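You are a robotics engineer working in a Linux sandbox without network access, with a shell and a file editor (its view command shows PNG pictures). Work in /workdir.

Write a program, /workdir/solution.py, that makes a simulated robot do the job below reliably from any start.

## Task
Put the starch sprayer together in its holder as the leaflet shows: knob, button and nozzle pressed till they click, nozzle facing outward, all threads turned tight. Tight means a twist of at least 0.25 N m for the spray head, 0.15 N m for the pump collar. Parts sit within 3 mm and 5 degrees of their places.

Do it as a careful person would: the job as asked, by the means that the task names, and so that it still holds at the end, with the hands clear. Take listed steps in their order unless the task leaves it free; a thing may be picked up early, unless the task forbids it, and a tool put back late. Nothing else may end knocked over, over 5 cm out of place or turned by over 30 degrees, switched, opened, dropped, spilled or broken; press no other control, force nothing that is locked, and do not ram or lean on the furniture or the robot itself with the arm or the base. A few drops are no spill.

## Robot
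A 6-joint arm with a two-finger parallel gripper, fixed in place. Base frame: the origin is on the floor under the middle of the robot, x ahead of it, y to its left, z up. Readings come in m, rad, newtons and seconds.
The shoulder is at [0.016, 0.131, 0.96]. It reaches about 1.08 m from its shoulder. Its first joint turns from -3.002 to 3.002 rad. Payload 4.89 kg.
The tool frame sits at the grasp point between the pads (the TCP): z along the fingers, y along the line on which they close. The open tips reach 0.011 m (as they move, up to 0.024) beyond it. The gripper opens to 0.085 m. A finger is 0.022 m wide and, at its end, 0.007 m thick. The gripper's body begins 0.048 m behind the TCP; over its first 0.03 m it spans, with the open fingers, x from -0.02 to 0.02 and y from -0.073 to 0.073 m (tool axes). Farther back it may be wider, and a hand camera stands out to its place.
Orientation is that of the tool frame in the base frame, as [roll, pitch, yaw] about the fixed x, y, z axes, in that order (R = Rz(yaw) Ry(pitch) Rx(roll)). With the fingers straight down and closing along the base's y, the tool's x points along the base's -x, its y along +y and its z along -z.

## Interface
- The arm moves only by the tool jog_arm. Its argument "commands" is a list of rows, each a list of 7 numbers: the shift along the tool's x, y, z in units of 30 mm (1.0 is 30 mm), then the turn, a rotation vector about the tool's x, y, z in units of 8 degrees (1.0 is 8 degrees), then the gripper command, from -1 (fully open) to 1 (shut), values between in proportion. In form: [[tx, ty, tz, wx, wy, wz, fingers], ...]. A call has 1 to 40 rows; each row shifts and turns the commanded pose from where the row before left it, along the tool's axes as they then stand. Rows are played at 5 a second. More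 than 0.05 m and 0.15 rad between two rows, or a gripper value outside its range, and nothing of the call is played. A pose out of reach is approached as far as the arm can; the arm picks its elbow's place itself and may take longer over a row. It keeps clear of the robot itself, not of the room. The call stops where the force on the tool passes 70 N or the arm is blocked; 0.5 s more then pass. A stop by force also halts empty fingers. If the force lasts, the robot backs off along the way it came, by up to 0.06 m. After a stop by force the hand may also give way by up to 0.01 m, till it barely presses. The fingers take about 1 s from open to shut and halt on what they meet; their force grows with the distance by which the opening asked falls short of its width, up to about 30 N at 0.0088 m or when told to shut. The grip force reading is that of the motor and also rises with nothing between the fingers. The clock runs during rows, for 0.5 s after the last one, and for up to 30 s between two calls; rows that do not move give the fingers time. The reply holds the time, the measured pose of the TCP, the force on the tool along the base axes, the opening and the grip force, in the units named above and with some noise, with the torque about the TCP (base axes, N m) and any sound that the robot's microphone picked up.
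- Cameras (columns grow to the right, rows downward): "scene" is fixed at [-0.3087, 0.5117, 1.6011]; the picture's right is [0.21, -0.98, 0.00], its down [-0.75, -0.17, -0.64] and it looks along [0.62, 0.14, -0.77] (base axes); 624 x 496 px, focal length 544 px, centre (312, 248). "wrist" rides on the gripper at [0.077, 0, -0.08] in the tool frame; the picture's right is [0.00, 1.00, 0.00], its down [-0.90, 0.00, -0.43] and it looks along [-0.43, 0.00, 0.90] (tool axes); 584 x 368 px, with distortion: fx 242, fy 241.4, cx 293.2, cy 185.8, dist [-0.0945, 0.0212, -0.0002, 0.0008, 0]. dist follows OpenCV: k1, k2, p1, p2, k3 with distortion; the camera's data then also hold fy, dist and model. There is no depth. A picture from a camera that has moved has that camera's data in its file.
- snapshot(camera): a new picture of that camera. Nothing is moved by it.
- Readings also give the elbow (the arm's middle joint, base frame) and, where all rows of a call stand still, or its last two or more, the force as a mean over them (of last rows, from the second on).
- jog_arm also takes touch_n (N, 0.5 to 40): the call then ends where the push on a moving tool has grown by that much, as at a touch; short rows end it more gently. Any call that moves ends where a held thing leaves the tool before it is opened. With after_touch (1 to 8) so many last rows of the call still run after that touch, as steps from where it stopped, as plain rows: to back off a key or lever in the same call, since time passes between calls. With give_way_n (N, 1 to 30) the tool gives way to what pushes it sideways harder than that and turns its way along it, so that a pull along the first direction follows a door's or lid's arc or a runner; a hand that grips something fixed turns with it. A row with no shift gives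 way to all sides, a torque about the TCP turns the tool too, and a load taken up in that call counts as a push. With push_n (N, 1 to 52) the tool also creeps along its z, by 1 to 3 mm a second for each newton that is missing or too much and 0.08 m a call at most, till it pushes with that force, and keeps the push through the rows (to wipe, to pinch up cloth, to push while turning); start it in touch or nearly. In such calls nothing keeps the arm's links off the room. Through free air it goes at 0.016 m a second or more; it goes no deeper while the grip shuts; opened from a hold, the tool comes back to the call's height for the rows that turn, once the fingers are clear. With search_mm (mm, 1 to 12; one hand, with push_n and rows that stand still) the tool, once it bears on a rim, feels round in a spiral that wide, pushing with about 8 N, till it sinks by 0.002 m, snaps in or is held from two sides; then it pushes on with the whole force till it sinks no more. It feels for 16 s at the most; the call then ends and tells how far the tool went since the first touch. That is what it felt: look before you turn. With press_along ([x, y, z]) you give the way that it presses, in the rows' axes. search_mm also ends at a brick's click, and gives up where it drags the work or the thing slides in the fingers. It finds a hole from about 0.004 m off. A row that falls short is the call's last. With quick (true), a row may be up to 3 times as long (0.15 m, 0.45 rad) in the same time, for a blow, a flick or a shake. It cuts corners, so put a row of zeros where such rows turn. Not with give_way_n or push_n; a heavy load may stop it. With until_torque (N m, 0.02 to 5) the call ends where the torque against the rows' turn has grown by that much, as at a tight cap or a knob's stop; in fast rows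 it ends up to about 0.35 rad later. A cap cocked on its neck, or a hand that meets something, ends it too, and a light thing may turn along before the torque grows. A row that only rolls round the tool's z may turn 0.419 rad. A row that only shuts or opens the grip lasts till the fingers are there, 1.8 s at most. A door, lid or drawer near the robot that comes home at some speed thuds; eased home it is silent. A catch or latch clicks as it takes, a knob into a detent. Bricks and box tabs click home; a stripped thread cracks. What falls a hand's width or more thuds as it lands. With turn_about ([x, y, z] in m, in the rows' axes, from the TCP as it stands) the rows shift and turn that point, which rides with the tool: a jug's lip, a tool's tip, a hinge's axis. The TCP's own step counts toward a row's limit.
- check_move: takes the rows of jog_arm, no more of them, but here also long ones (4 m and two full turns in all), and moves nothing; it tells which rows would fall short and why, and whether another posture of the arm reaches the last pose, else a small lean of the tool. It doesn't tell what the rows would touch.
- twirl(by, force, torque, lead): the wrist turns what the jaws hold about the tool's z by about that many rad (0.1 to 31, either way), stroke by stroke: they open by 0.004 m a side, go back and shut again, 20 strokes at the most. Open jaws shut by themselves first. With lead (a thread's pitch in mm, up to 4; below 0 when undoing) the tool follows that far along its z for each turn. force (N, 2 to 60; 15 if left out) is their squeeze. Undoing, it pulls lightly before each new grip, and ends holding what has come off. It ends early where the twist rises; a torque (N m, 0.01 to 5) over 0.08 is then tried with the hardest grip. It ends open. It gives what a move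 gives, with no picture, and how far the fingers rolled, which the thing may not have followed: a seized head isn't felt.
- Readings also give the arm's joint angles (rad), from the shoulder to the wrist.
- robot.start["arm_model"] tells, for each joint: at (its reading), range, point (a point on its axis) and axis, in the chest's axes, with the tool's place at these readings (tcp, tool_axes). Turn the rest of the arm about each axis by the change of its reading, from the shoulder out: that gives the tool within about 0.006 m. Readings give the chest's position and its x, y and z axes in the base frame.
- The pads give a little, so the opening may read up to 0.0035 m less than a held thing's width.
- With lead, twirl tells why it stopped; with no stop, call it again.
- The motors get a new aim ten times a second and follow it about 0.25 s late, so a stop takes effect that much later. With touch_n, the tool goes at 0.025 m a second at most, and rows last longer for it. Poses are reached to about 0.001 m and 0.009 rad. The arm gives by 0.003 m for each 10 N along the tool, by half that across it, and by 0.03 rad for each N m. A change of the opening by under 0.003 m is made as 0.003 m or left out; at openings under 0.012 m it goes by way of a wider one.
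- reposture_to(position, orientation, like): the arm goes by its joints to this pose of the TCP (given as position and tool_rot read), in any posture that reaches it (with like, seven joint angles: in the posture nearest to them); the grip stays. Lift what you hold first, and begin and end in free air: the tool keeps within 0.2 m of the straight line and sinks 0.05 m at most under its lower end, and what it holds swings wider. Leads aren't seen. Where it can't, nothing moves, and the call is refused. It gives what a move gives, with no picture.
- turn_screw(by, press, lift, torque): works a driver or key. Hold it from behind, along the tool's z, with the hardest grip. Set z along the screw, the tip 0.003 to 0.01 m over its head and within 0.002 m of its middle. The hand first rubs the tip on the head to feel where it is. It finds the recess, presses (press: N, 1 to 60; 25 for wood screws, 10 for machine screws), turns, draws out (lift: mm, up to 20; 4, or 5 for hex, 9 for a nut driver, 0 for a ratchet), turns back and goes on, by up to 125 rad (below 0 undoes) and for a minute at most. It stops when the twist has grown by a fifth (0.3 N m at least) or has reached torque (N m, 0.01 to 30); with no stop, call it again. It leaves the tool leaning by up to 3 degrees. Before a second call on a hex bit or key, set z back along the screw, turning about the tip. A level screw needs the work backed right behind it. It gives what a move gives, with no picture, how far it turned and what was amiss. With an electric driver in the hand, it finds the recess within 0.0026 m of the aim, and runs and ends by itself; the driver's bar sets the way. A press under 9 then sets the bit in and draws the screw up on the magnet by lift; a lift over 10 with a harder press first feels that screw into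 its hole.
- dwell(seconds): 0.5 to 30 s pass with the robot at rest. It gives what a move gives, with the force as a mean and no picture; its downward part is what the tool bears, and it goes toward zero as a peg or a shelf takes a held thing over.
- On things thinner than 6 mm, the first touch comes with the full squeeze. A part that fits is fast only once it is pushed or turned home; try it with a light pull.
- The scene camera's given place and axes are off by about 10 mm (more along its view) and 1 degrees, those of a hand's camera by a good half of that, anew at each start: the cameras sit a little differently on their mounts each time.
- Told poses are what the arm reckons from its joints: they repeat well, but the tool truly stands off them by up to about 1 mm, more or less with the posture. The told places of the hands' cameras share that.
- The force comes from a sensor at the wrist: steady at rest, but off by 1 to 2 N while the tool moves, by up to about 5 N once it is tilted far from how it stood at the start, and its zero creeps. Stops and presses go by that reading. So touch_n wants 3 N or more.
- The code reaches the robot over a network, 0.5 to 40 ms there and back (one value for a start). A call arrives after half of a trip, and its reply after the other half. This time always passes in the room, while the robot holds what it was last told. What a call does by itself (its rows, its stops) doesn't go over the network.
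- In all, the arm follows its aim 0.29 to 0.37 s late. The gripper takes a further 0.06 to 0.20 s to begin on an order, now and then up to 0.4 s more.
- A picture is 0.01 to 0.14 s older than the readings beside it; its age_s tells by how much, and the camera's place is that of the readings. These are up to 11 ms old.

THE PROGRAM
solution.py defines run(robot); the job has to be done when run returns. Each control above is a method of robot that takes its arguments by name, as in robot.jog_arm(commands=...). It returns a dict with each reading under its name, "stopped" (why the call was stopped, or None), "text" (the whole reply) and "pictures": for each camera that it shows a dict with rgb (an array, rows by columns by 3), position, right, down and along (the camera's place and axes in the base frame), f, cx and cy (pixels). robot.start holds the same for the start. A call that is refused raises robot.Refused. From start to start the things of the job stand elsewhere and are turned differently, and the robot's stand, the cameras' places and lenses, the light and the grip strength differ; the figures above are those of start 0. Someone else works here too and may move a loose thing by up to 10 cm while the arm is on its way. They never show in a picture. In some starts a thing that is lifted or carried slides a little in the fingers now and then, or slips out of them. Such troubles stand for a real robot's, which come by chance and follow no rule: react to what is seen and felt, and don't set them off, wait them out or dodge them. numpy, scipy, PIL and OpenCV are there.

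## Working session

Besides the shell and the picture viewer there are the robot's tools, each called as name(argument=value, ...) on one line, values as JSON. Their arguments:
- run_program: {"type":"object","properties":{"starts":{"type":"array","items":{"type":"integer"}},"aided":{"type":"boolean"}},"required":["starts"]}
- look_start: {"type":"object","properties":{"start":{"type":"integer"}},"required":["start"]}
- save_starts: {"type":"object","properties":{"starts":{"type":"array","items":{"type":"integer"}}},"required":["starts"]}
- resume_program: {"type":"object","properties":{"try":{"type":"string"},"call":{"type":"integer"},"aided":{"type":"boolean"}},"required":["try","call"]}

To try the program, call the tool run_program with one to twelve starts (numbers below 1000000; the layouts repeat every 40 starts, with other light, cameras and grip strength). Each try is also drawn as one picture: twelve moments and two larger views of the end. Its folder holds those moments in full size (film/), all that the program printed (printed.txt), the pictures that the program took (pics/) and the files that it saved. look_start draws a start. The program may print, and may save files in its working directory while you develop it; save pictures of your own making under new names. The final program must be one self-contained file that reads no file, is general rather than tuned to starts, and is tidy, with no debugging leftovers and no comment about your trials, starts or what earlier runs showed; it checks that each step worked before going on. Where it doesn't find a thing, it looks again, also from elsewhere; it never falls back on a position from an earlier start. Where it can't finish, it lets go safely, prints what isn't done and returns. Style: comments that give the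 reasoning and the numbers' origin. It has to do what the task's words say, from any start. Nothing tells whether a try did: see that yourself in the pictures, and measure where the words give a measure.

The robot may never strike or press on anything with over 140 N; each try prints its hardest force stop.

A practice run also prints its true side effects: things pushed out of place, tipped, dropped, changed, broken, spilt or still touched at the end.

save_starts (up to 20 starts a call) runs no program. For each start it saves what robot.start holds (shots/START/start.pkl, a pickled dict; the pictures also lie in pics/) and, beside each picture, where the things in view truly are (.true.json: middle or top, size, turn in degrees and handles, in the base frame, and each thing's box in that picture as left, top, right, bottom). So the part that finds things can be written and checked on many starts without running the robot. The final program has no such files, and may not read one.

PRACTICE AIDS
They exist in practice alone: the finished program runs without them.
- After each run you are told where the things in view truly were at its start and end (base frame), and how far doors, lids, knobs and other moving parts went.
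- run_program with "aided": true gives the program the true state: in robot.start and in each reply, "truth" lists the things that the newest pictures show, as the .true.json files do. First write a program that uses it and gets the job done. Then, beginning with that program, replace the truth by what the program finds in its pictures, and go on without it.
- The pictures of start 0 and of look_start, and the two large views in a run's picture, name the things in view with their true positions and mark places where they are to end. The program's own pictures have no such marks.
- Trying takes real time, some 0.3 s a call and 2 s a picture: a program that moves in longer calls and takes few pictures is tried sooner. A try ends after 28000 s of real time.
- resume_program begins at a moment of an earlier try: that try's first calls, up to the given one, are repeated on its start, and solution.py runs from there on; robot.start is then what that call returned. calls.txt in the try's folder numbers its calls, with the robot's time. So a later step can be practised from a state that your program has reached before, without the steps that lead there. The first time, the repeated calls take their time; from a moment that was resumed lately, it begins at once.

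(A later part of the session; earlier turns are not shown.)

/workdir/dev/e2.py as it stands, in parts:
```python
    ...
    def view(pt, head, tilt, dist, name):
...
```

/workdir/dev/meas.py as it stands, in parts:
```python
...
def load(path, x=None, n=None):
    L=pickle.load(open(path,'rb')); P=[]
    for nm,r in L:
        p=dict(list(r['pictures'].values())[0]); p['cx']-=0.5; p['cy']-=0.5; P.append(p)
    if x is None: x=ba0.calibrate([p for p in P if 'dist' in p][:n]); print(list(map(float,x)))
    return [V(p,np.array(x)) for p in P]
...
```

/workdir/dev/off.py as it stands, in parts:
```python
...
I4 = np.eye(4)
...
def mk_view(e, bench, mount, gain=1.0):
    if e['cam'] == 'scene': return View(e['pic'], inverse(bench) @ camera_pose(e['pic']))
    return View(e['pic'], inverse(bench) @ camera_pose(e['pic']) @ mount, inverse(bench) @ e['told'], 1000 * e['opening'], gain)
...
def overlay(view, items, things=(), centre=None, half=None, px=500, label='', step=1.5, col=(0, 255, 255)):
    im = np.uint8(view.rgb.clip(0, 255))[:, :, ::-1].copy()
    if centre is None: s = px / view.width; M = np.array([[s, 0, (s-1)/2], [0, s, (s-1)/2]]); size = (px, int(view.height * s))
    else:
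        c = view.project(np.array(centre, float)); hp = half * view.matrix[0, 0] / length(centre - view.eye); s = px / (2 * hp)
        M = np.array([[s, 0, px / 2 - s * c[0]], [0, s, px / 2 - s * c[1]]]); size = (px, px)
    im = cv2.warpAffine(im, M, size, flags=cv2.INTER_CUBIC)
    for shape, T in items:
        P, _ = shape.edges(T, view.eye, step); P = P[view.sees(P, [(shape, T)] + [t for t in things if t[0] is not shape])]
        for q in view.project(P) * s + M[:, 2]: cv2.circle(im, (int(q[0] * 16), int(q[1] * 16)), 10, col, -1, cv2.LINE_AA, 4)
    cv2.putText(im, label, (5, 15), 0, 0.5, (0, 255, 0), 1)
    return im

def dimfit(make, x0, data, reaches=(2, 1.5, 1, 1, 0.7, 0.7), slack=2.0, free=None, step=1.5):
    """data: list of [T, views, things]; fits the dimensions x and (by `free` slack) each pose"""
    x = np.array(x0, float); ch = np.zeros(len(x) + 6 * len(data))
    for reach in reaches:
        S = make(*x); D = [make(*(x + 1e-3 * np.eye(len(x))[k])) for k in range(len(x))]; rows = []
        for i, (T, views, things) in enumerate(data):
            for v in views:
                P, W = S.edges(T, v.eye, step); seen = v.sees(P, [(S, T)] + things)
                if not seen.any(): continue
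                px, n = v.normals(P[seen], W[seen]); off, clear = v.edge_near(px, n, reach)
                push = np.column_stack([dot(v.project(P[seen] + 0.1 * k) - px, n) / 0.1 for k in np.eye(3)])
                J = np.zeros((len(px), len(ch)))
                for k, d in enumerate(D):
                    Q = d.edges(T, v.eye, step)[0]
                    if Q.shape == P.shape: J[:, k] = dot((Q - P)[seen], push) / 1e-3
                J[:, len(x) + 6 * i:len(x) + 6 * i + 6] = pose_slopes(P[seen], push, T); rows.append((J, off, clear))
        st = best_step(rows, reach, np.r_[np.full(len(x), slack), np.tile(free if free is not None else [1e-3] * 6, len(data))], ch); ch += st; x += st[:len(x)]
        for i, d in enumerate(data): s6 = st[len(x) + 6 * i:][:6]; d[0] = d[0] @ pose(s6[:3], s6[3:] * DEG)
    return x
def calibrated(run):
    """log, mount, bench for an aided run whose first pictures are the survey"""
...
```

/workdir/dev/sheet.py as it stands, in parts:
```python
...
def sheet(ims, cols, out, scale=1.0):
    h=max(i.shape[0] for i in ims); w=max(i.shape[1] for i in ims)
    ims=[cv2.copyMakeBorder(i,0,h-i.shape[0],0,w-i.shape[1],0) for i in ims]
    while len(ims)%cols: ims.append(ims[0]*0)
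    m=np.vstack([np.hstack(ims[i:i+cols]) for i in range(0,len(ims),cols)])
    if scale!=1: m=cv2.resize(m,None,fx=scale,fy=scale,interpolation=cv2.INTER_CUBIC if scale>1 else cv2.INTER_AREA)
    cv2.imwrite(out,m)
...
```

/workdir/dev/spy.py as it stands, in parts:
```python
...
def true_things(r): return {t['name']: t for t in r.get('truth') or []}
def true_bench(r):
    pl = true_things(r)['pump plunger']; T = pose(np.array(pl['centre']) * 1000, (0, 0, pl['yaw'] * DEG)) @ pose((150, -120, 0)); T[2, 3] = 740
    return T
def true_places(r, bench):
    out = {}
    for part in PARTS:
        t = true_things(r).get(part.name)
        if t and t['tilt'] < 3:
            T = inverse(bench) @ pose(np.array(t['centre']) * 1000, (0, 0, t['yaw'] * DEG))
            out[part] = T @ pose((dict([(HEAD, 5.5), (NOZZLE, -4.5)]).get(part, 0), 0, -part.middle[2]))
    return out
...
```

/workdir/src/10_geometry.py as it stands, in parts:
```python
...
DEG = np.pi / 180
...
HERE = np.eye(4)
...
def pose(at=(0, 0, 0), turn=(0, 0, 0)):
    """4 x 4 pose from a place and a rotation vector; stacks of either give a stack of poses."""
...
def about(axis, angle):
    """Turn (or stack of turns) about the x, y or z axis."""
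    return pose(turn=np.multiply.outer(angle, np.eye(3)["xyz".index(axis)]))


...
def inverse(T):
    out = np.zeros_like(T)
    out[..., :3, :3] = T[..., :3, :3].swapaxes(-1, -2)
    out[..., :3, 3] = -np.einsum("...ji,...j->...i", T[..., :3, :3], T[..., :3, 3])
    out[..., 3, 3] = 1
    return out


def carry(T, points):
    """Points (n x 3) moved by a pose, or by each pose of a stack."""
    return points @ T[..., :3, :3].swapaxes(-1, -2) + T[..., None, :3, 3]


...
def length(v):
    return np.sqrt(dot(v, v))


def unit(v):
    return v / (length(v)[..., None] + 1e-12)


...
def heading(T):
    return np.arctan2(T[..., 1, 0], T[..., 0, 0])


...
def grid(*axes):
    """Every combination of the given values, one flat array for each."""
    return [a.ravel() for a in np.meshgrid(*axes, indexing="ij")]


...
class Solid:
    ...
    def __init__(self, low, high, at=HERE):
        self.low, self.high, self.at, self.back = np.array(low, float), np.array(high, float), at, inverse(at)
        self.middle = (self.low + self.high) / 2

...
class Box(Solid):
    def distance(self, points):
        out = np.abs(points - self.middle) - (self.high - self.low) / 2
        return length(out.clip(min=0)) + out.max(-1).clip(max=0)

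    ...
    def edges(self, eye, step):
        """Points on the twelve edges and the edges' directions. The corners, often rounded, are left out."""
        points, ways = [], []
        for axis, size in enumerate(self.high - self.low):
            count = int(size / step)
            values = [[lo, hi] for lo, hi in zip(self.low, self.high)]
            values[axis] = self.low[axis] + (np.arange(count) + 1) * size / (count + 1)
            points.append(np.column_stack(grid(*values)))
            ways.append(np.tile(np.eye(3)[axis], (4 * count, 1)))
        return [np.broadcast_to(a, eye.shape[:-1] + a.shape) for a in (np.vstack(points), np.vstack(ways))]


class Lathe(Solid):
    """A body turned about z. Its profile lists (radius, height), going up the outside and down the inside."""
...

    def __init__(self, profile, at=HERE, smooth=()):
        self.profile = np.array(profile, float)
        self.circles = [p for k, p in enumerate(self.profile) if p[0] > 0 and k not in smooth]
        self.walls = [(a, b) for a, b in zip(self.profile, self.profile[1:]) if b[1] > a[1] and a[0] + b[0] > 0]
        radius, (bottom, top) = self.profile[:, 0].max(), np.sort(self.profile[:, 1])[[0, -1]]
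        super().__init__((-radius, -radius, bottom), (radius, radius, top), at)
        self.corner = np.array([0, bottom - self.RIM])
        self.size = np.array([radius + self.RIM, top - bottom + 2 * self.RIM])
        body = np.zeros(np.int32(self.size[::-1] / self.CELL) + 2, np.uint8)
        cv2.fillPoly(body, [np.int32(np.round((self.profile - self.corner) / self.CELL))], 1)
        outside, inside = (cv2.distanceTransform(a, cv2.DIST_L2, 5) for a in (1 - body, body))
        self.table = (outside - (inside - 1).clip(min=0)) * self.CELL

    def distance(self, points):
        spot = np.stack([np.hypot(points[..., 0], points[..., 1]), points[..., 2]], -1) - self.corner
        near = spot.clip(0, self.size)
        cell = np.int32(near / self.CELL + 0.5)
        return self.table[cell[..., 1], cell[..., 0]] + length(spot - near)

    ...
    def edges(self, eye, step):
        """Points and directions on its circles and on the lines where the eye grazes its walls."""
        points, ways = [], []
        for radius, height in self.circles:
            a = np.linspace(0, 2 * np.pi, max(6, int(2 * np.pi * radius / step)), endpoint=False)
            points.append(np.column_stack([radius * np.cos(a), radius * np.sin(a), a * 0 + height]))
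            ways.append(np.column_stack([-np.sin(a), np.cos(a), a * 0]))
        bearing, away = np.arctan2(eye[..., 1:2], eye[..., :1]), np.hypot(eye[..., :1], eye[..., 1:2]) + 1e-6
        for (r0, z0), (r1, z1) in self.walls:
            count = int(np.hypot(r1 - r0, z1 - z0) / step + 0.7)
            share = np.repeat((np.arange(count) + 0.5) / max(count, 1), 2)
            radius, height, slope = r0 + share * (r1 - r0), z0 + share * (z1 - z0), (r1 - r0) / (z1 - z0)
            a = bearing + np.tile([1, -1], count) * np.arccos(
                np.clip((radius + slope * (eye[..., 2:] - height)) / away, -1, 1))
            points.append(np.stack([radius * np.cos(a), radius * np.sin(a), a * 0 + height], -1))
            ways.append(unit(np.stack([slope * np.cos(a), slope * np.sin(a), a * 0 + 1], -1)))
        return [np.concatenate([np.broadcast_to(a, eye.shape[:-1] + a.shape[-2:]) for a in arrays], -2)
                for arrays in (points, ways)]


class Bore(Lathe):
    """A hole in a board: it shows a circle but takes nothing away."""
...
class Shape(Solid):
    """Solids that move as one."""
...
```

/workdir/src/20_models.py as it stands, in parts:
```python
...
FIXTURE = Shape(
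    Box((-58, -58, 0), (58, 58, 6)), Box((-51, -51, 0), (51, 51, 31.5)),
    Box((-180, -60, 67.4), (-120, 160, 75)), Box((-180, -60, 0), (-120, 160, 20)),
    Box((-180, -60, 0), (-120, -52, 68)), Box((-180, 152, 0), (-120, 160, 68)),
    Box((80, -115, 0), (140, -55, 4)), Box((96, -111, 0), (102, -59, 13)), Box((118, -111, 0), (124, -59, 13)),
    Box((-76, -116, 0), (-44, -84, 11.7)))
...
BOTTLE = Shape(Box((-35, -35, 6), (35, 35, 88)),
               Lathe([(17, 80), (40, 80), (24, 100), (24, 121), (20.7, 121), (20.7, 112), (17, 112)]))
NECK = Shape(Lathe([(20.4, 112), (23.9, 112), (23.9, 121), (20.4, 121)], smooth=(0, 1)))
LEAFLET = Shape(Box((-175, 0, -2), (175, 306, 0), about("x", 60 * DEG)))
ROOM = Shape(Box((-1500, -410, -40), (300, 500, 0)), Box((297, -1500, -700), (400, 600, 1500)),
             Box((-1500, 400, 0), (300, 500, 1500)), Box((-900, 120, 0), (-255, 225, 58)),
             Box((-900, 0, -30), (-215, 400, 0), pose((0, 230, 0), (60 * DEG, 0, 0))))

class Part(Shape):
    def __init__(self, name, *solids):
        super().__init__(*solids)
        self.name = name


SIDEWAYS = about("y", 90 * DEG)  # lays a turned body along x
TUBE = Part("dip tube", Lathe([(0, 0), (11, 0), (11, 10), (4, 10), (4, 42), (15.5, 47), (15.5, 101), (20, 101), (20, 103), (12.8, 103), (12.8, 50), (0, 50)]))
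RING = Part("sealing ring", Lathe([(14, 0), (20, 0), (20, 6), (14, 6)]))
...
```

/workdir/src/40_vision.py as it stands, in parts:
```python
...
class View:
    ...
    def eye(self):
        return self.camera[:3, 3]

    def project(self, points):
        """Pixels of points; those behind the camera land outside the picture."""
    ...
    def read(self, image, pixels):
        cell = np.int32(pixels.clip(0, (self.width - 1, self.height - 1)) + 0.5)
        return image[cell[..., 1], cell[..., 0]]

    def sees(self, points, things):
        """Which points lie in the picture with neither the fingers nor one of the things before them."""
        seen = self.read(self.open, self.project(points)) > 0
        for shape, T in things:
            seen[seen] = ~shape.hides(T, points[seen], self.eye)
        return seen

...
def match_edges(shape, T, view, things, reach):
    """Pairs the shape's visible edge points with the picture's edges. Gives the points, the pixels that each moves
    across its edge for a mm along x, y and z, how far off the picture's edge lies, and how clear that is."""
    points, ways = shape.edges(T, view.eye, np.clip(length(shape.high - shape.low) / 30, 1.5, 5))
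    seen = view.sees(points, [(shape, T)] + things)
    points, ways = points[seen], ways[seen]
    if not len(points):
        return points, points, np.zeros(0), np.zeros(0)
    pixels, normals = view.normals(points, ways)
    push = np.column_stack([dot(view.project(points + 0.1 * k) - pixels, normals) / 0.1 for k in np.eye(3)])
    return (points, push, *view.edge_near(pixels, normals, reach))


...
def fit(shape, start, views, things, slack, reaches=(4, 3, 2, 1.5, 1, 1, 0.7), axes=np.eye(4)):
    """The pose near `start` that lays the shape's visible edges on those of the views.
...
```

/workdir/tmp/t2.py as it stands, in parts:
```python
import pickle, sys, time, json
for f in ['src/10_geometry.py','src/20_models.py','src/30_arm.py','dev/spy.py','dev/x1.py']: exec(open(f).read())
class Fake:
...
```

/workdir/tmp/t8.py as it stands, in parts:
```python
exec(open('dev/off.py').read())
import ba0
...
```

View /workdir/tmp/a.png

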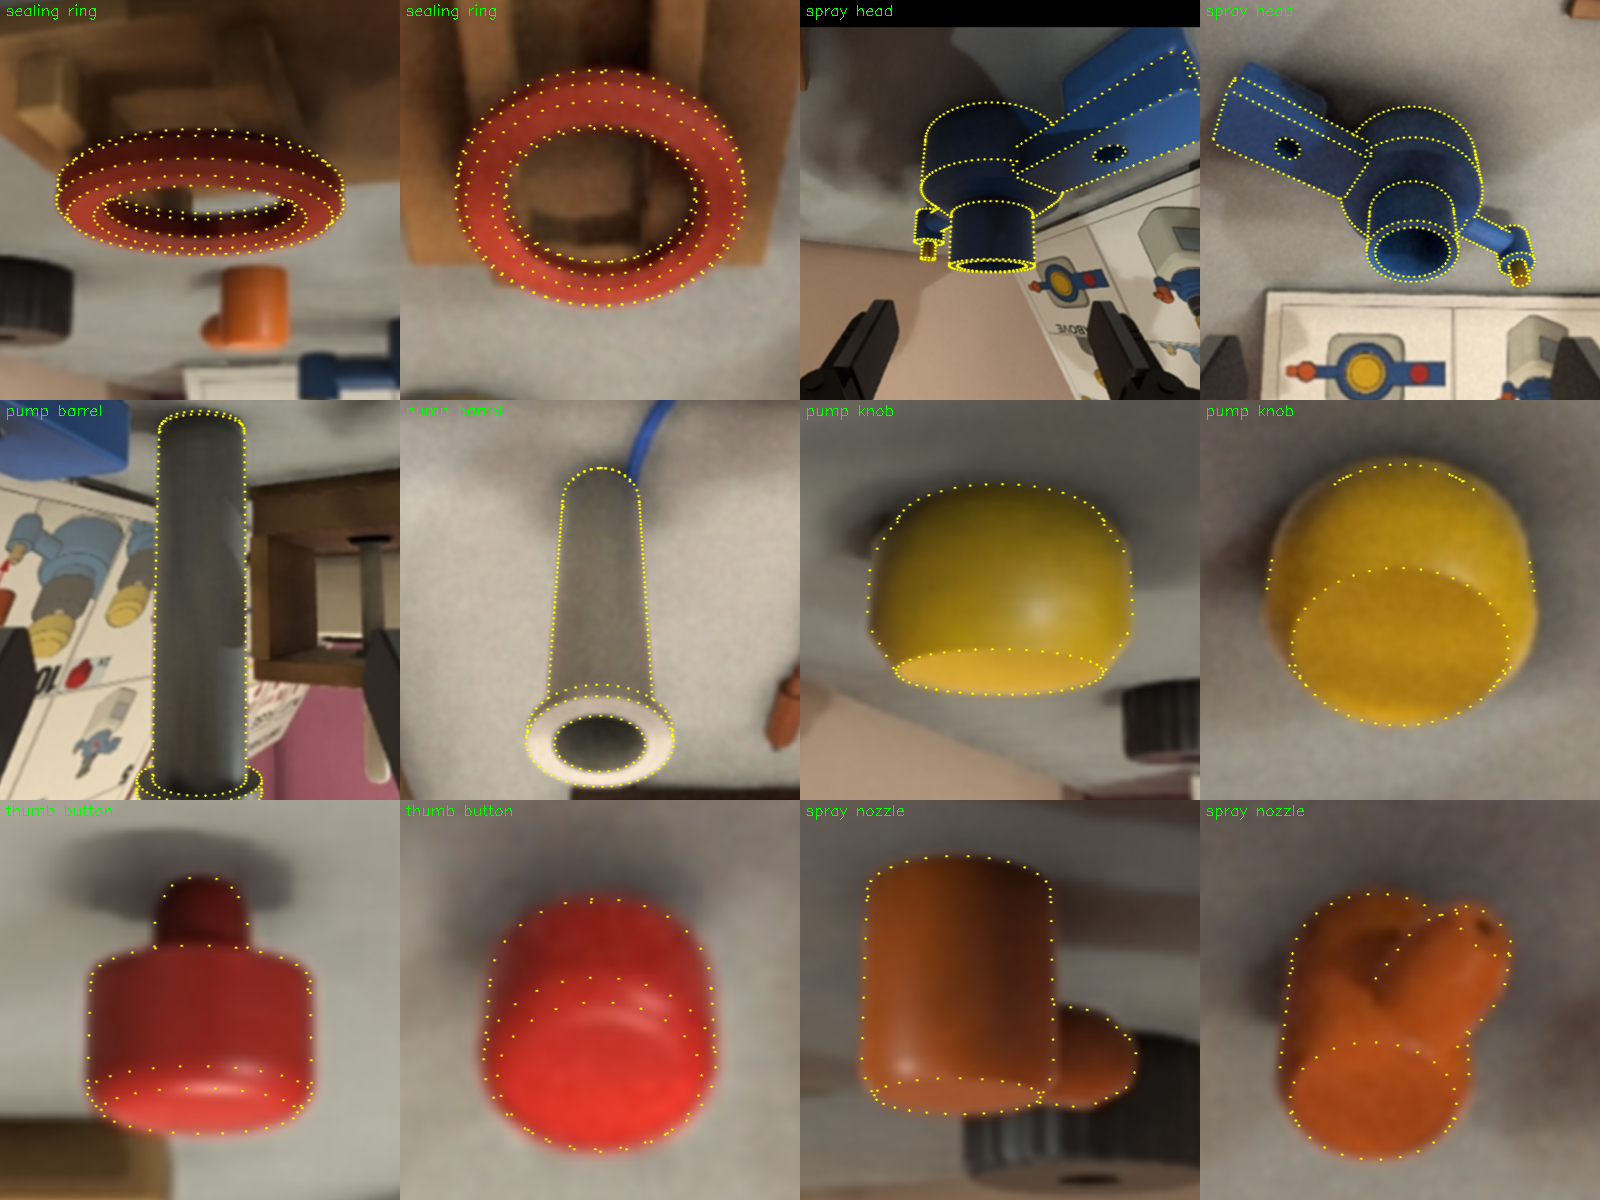

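```bash
cd /workdir; python - <<'E'
s=open('src/10_geometry.py').read()
s=s.replace("def __init__(self, profile, at=HERE, smooth=()):","def __init__(self, profile, at=HERE):")
s=s.replace("        self.circles = [p for k, p in enumerate(self.profile) if p[0] > 0 and k not in smooth]\n",
"""        faces = unit(np.roll(self.profile, -1, 0) - self.profile)[:, ::-1] * (1, -1)  # outward normals
        self.circles = [c for c in zip(self.profile, np.roll(faces, 1, 0), faces) if c[0][0] > 0]
""")
a=s.index("        points, ways = [], []\n        for radius, height in self.circles"); b=s.index("        for (r0, z0), (r1, z1) in self.walls")
s=s[:a]+'''        points, ways = [], []
        bearing, away = np.arctan2(eye[..., 1:2], eye[..., :1]), np.hypot(eye[..., :1], eye[..., 1:2]) + 1e-6
        for (radius, height), before, after in self.circles:
            a = np.linspace(0, 2 * np.pi, max(6, int(2 * np.pi * radius / step)), endpoint=False)
            one, other = (n[0] * (away * np.cos(a - bearing) - radius) + n[1] * (eye[..., 2:] - height) > 0
                          for n in (before, after))
            shows = one | other if before @ after < np.cos(55 * DEG) else one ^ other  # a chamfer only in outline
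            points.append(np.column_stack([radius * np.cos(a), radius * np.sin(a), a * 0 + height]))
            ways.append(np.column_stack([-np.sin(a), np.cos(a), a * 0]) * shows[..., None])
'''+s[b:]
s=s.replace('''            a = bearing + np.tile([1, -1], count) * np.arccos(
                np.clip((radius + slope * (eye[..., 2:] - height)) / away, -1, 1))
''','''            graze = (radius + slope * (eye[..., 2:] - height)) / away
            a = bearing + np.tile([1, -1], count) * np.arccos(graze.clip(-1, 1))
''')
s=s.replace("            ways.append(unit(np.stack([slope * np.cos(a), slope * np.sin(a), a * 0 + 1], -1)))","            ways.append(np.stack([slope * np.cos(a), slope * np.sin(a), a * 0 + 1], -1) * (abs(graze) < 1)[..., None])")
s=s.replace('''"""Points and directions on its circles and on the lines where the eye grazes its walls."""''','''"""Points and directions on its circles and on the lines where the eye grazes its walls.
        Where no edge shows to that eye, the direction is zero."""''')
open('src/10_geometry.py','w').write(s)
s=open('src/40_vision.py').read()
s=s.replace('''    seen = view.sees(points, [(shape, T)] + things)
    points, ways = points[seen], ways[seen]
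    if not len''','''    seen = length(ways) > 0
    seen[seen] = view.sees(points[seen], [(shape, T)] + things)
    points, ways = points[seen], ways[seen]
    if not len''')
open('src/40_vision.py','w').write(s)
s=open('dev/off.py').read()
s=s.replace("P, _ = shape.edges(T, view.eye, step); P =","P, W = shape.edges(T, view.eye, step); P = P[length(W) > 0]; P =").replace("seen = v.sees(P, [(S, T)] + things)","seen = v.sees(P, [(S, T)] + things) & (length(W) > 0)")
open('dev/off.py','w').write(s)
s=open('src/20_models.py').read()
s=s.replace("NECK = Shape(Lathe([(20.4, 112), (23.9, 112), (23.9, 121), (20.4, 121)], smooth=(0, 1)))","NECK = Shape(Lathe([(17, 100), (23.9, 100), (23.9, 121), (20.4, 121), (20.4, 112), (17, 112)]))")
a=s.index("TUBE = Part")
s=s[:a]+'''TUBE = Part("dip tube", Lathe([(0, 0), (11.8, 0), (11.8, 10), (3.7, 10), (3.7, 41.3), (15.6, 46.8), (15.6, 100.6), (20, 100.6), (20, 103), (12.6, 103), (12.6, 50), (0, 50)]))
RING = Part("sealing ring", Lathe([(14.8, 0), (18.5, 0), (20, 1.5), (20, 4.5), (18.5, 6), (14.8, 6), (13.4, 4.5), (13.4, 1.5)]))
HEAD = Part("spray head", Lathe([(24.5, 0), (27.8, 0), (27.8, 21.3), (15.9, 30.2), (15.9, 50), (12.9, 50), (12.9, 18), (24.5, 18)]),
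            Box((-73.4, -10.9, 16), (-24, 10.9, 25.8)), Box((-72, -9, 4), (-40, 9, 16)), Bore(-50, 0, 25.8, 8.2),
            Lathe([(0, 24), (5.6, 24), (5.6, 50), (0, 50)], pose((0, 0, 20.2)) @ SIDEWAYS),
            Lathe([(0, 13.5), (7.7, 13.5), (7.7, 30), (3.6, 30), (3.6, 39.5), (0, 39.5)], pose((55, 0, 0))))
BARREL = Part("pump barrel", Lathe([(0, 0), (10.3, 0), (11.2, 1.2), (11.2, 88), (14.9, 88), (14.9, 91), (9.2, 91), (9.2, 6), (0, 6)]))
PLUNGER = Part("pump plunger", Lathe([(0, 0), (8, 0), (8, 10), (4.4, 10), (4.4, 68), (7.5, 68), (7.5, 70), (4.4, 70), (4.4, 108), (0, 108)]))
COLLAR = Part("pump collar", Lathe([(17, 0), (19.7, 0), (19.7, 18.9), (4.9, 18.9), (4.9, 15), (17, 15)]))
KNOB = Part("pump knob", Lathe([(4.5, 0), (14.6, 0), (18.1, 6.3), (18.1, 14.3), (13.9, 21), (0, 21), (0, 10), (4.5, 10)]))
BUTTON = Part("thumb button", Lathe([(0, 0), (2.5, 0), (3.7, 2), (3.7, 8.1), (8.7, 8.1), (8.7, 17.3), (7.5, 18.7), (0, 18.7)]))
NOZZLE = Part("spray nozzle", Lathe([(3.6, 0), (9.25, 0), (9.25, 18.4), (8, 21), (0, 21), (0, 10), (3.6, 10)]), Lathe([(0, 7), (5, 7), (5, 15), (2.9, 19.1), (0, 19.1)], pose((0, 0, 15.3)) @ SIDEWAYS))
PARTS = (TUBE, RING, HEAD, BARREL, PLUNGER, COLLAR, KNOB, BUTTON, NOZZLE)
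'''
open('src/20_models.py','w').write(s)
E
cat > tmp/t9.py <<'E'
exec(open('dev/off.py').read())
ims=[]
L=pickle.load(open('runs/014_start81/log.pkl','rb'))
for i in (12,13):
    im=L[i][1]['pictures']['wrist']['rgb'][:,:,::-1]; ims.append(cv2.resize(cv2.getRectSubPix(np.ascontiguousarray(im),(130,130),(292,195)),(380,380),interpolation=cv2.INTER_CUBIC))
for run in ('runs/016_start65','runs/016_start68'):
    L,mount,b=calibrated(run); V=[mk_view(e,b,mount) for e in L if e['tag']=='survey']
    t=[true_things(e)['leaflet'] for e in L if 'leaflet' in true_things(e)][0]; print(t)
    T=inverse(b)@pose(np.array(t['centre'])*1000,(0,0,t['yaw']*DEG)); T[2,3]=0; print(T[:3,3]); T=T@pose((0,-76.5,0))
    if run.endswith('65'): ims.append(overlay(V[-1],[(NECK,fit(NECK,I4,V,[],(2,2,.1,.01,.01,.01)))],[],np.array([0,0,115.]),35,380))
    ims+= [overlay(V[i],[(LEAFLET,T),(Shape(*ROOM.solids[3:]),I4)],[],px=600,step=5) for i in (1,4,5)]
sheet(ims,3,'tmp/a.png')
for s in range(40):
  for cam in ('scene','wrist'):
    t=json.load(open(f'shots/{s}/pics/000_scene.true.json'))['things']; b=true_bench({'truth':t})
    for x in json.load(open(f'shots/{s}/pics/000_{cam}.true.json'))['things']:
        if x['name']=='leaflet': print(s,(inverse(b)@np.r_[np.array(x['centre'])*1000,1])[:2].round(),round(x['yaw']-heading(b)/DEG),end=' | ')
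E
python tmp/t9.py
```

```text
{'name': 'leaflet', 'centre': [0.879, 0.505, 0.873], 'size': [0.42, 0.193, 0.265], 'yaw': -45.0, 'tilt': 0, 'foot_top_z': [0.74, 1.005]}
[ 19.62 318.88   0.  ]
{'name': 'leaflet', 'centre': [0.215, 0.979, 0.873], 'size': [0.42, 0.193, 0.265], 'yaw': 0.0, 'tilt': 0, 'foot_top_z': [0.74, 1.005]}
[ 20.2  317.78   0.  ]
```

View /workdir/tmp/a.png

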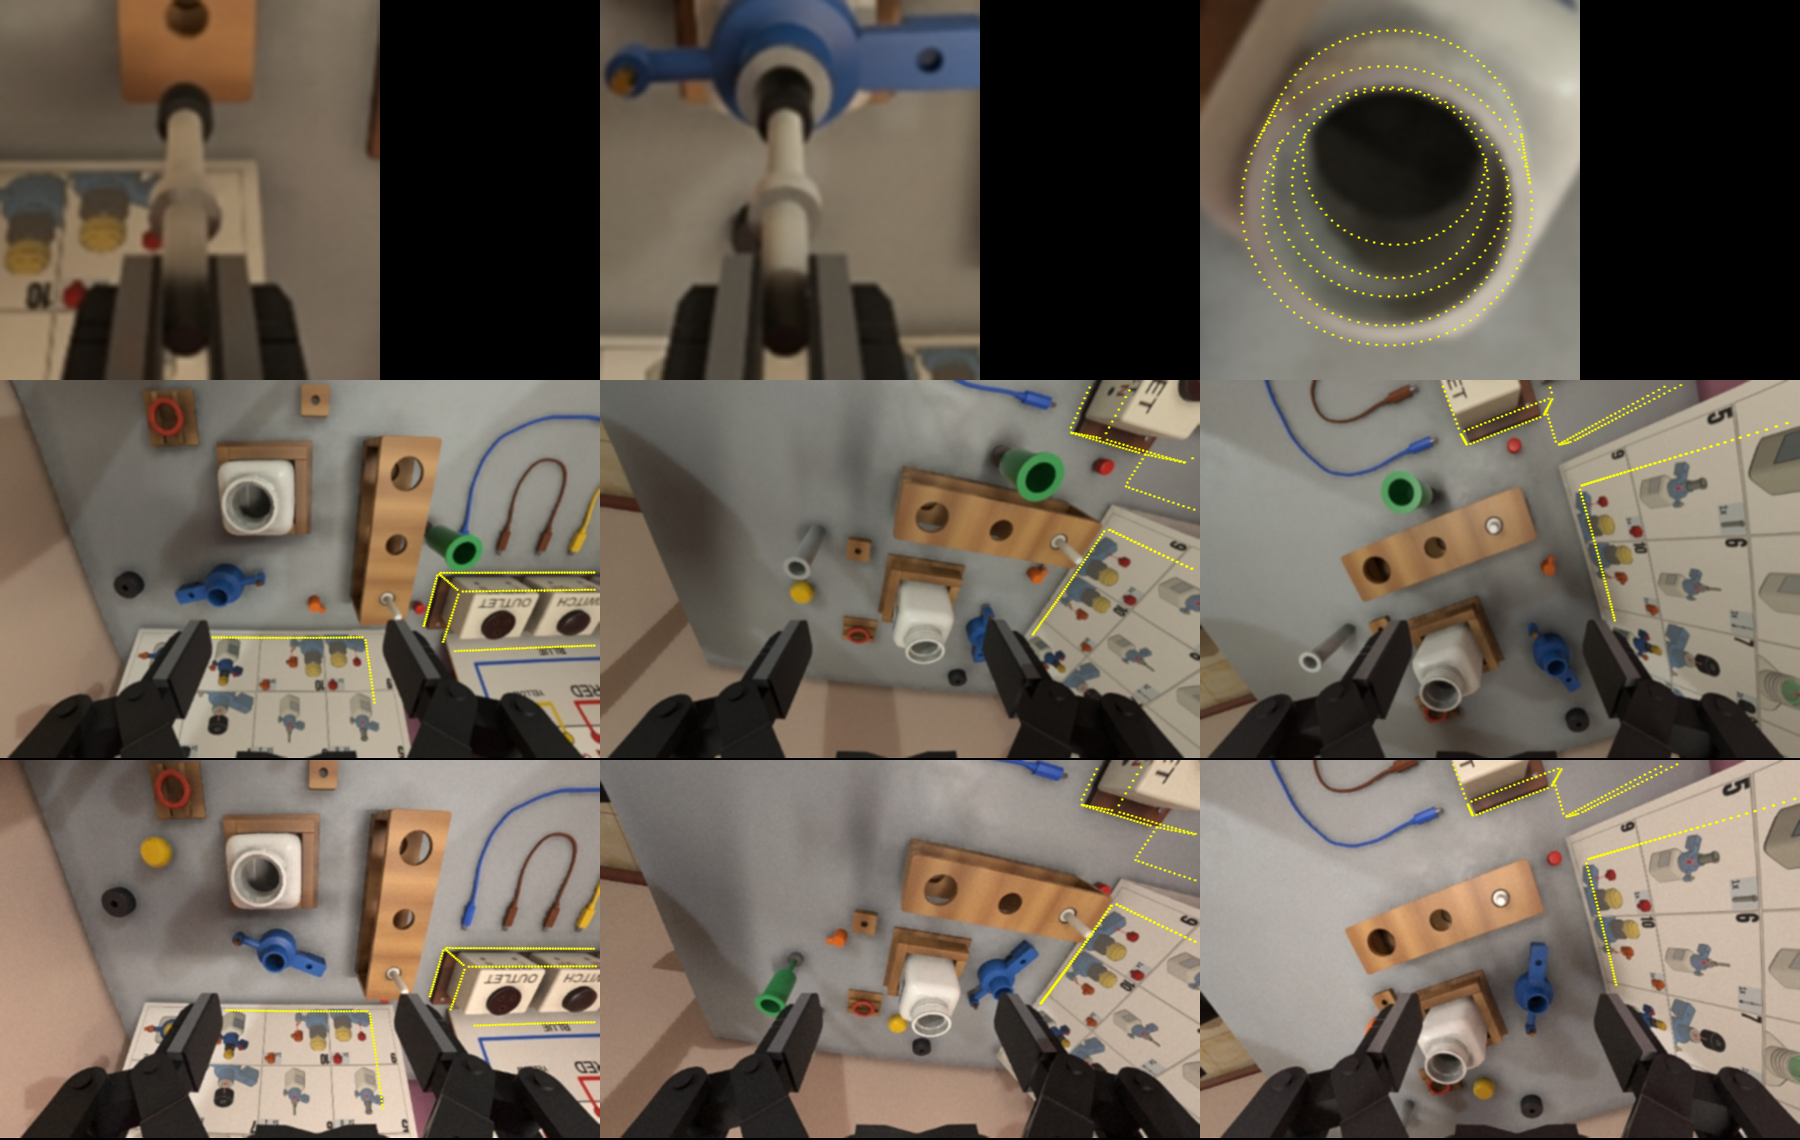

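```bash
cd /workdir; python - <<'E'
s=open('src/20_models.py').read()
s=s.replace("""LEAFLET = Shape(Box((-175, 0, -2), (175, 306, 0), about("x", 60 * DEG)))""","""LEAFLET = Shape(Box((-210, 0, 0), (210, 306, 0), about("x", 60 * DEG)))""")
s=s.replace("Box((-900, 0, -30), (-215, 400, 0), pose((0, 230, 0), (60 * DEG, 0, 0)))","Box((-900, 0, -30), (-240, 400, 0), pose((0, 228, 0), (60 * DEG, 0, 0)))")
s=s.replace("""        self.name = name
""","""        self.name = name
        points = np.column_stack(grid(*(np.arange(lo + 0.7, hi, 1.3) for lo, hi in zip(self.low, self.high))))
        points = points[self.distance(points) < -0.7]
        self.flesh = points[np.random.default_rng(0).choice(len(points), 40)]
""")
open('src/20_models.py','w').write(s)
E
cat > tmp/t10.py <<'E'
exec(open('dev/off.py').read())
S={}; LD=[]
for run in sorted(glob.glob('runs/01[67]_*')):
    L,mount,b=calibrated(run); W=[e for e in L if e['tag']=='survey']; V=[mk_view(e,b,mount) for e in W]
    P={}
    for e in L: P.update(true_places(e,b))
    th=[(FIXTURE,I4),(BOTTLE,I4)]+list(P.items())
    g=np.column_stack(grid(np.arange(-200,250,20.),np.arange(-300,180,20.),[0.5]))
    med=np.median(np.vstack([v.read(v.rgb,v.project(g[v.sees(g,th)])) for v in V]),0); print(run[-7:],med,end=' ')
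    for name,pts,own in [(p.name,carry(T,p.flesh),p) for p,T in P.items()]+[('wood',np.column_stack(grid([-175,-125.],np.arange(-50,150,10.),[75.5])),None),('table',g,None)]:
        c=np.vstack([v.read(v.rgb,v.project(pts[v.sees(pts,[t for t in th if t[0] is not own])])) for v in V])/med*128
        S.setdefault(name,[]).append(cv2.cvtColor(np.float32(c)[None]/255,cv2.COLOR_RGB2HSV)[0])
    t=[true_things(e)['leaflet'] for e in L if 'leaflet' in true_things(e)][0]
    T=inverse(b)@pose(np.array(t['centre'])*1000,(0,0,t['yaw']*DEG)); T[2,3]=0; LD.append([T@pose((0,-96.5,0)),V,th])
print()
for n,v in S.items():
    for x in v: x[:,0]=(x[:,0]+60)%360-60
    A=np.vstack(v); m=np.array([np.median(x,0) for x in v])
    print('%-14s'%n,'H',np.percentile(A[:,0],[5,50,95]).round(),'runs',m[:,0].min().round(),m[:,0].max().round(),'S',np.percentile(A[:,1],[5,25,50,95]),'V',np.percentile(A[:,2]*2,[5,25,50,75,95]))
mk=lambda w,lo,a,y,i,j: Shape(Box((-w,lo,0),(w,306,0),pose((0,y,0),(a*DEG,0,0))),Box((-i,j,0),(i,300,0),pose((0,y,0),(a*DEG,0,0))))
print(dimfit(mk,[210.01,0.01,60.01,0.01,203.01,7.01],LD,(3,2,1.5,1,1),3,step=10.1))
ims=[overlay(LD[k][1][i],[(mk(210,0,60,0,203,7),LD[k][0])],[],px=600,step=8) for k,i in ((0,1),(0,5),(1,2))]; sheet(ims,3,'tmp/a.png')
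E
python tmp/t10.py
```

```text
start45 [122.33 118.41 110.16] start50 [104.38  94.32  83.07] start53 [151.56 140.92 122.21] start54 [137.32 126.89 115.41] start56 [118.52 112.93 102.68] start65 [121.91 118.87 110.08] start68 [142.19 134.71 128.25] start78 [183.61 178.04 165.36] start40 [143.61 140.28 127.64] start47 [151.19 140.45 120.92] start55 [137.88 130.85 123.62] 
dip tube       H [ 50. 131. 141.] runs 128.0 133.0 S [0.04 0.29 0.44 0.83] V [0.25 0.51 0.64 0.87 1.26]
sealing ring   H [ 7.  9. 12.] runs 8.0 9.0 S [0.6  0.66 0.69 0.78] V [0.59 0.83 0.99 1.12 1.27]
spray head     H [217. 219. 222.] runs 218.0 220.0 S [0.36 0.57 0.64 0.78] V [0.37 0.68 0.87 1.06 1.3 ]
pump barrel    H [  5.  40. 216.] runs 30.0 52.0 S [0.01 0.03 0.05 0.17] V [0.4  0.6  0.73 0.89 1.39]
pump plunger   H [ 26.  32. 215.] runs 31.0 34.0 S [0.04 0.16 0.22 0.35] V [0.37 0.87 1.09 1.27 1.9 ]
pump collar    H [-25.  12. 243.] runs -6.0 20.0 S [0.02 0.06 0.1  0.25] V [0.2  0.28 0.32 0.39 0.63]
pump knob      H [42. 46. 48.] runs 45.0 47.0 S [0.64 0.78 0.84 0.9 ] V [0.86 1.19 1.36 1.56 1.8 ]
spray nozzle   H [19. 22. 24.] runs 21.0 22.0 S [0.54 0.71 0.78 0.86] V [0.74 1.05 1.29 1.57 1.8 ]
thumb button   H [1. 3. 5.] runs 2.0 4.0 S [0.47 0.64 0.71 0.8 ] V [0.63 0.95 1.19 1.38 1.66]
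wood           H [27. 30. 33.] runs 29.0 34.0 S [0.37 0.45 0.49 0.54] V [1.17 1.27 1.35 1.44 1.58]
table          H [-16. 190. 254.] runs 154.0 210.0 S [0.01 0.02 0.03 0.14] V [0.6  0.86 1.01 1.16 1.33]
[209.68   6.59  61.42  -3.34 203.01   7.01]
```

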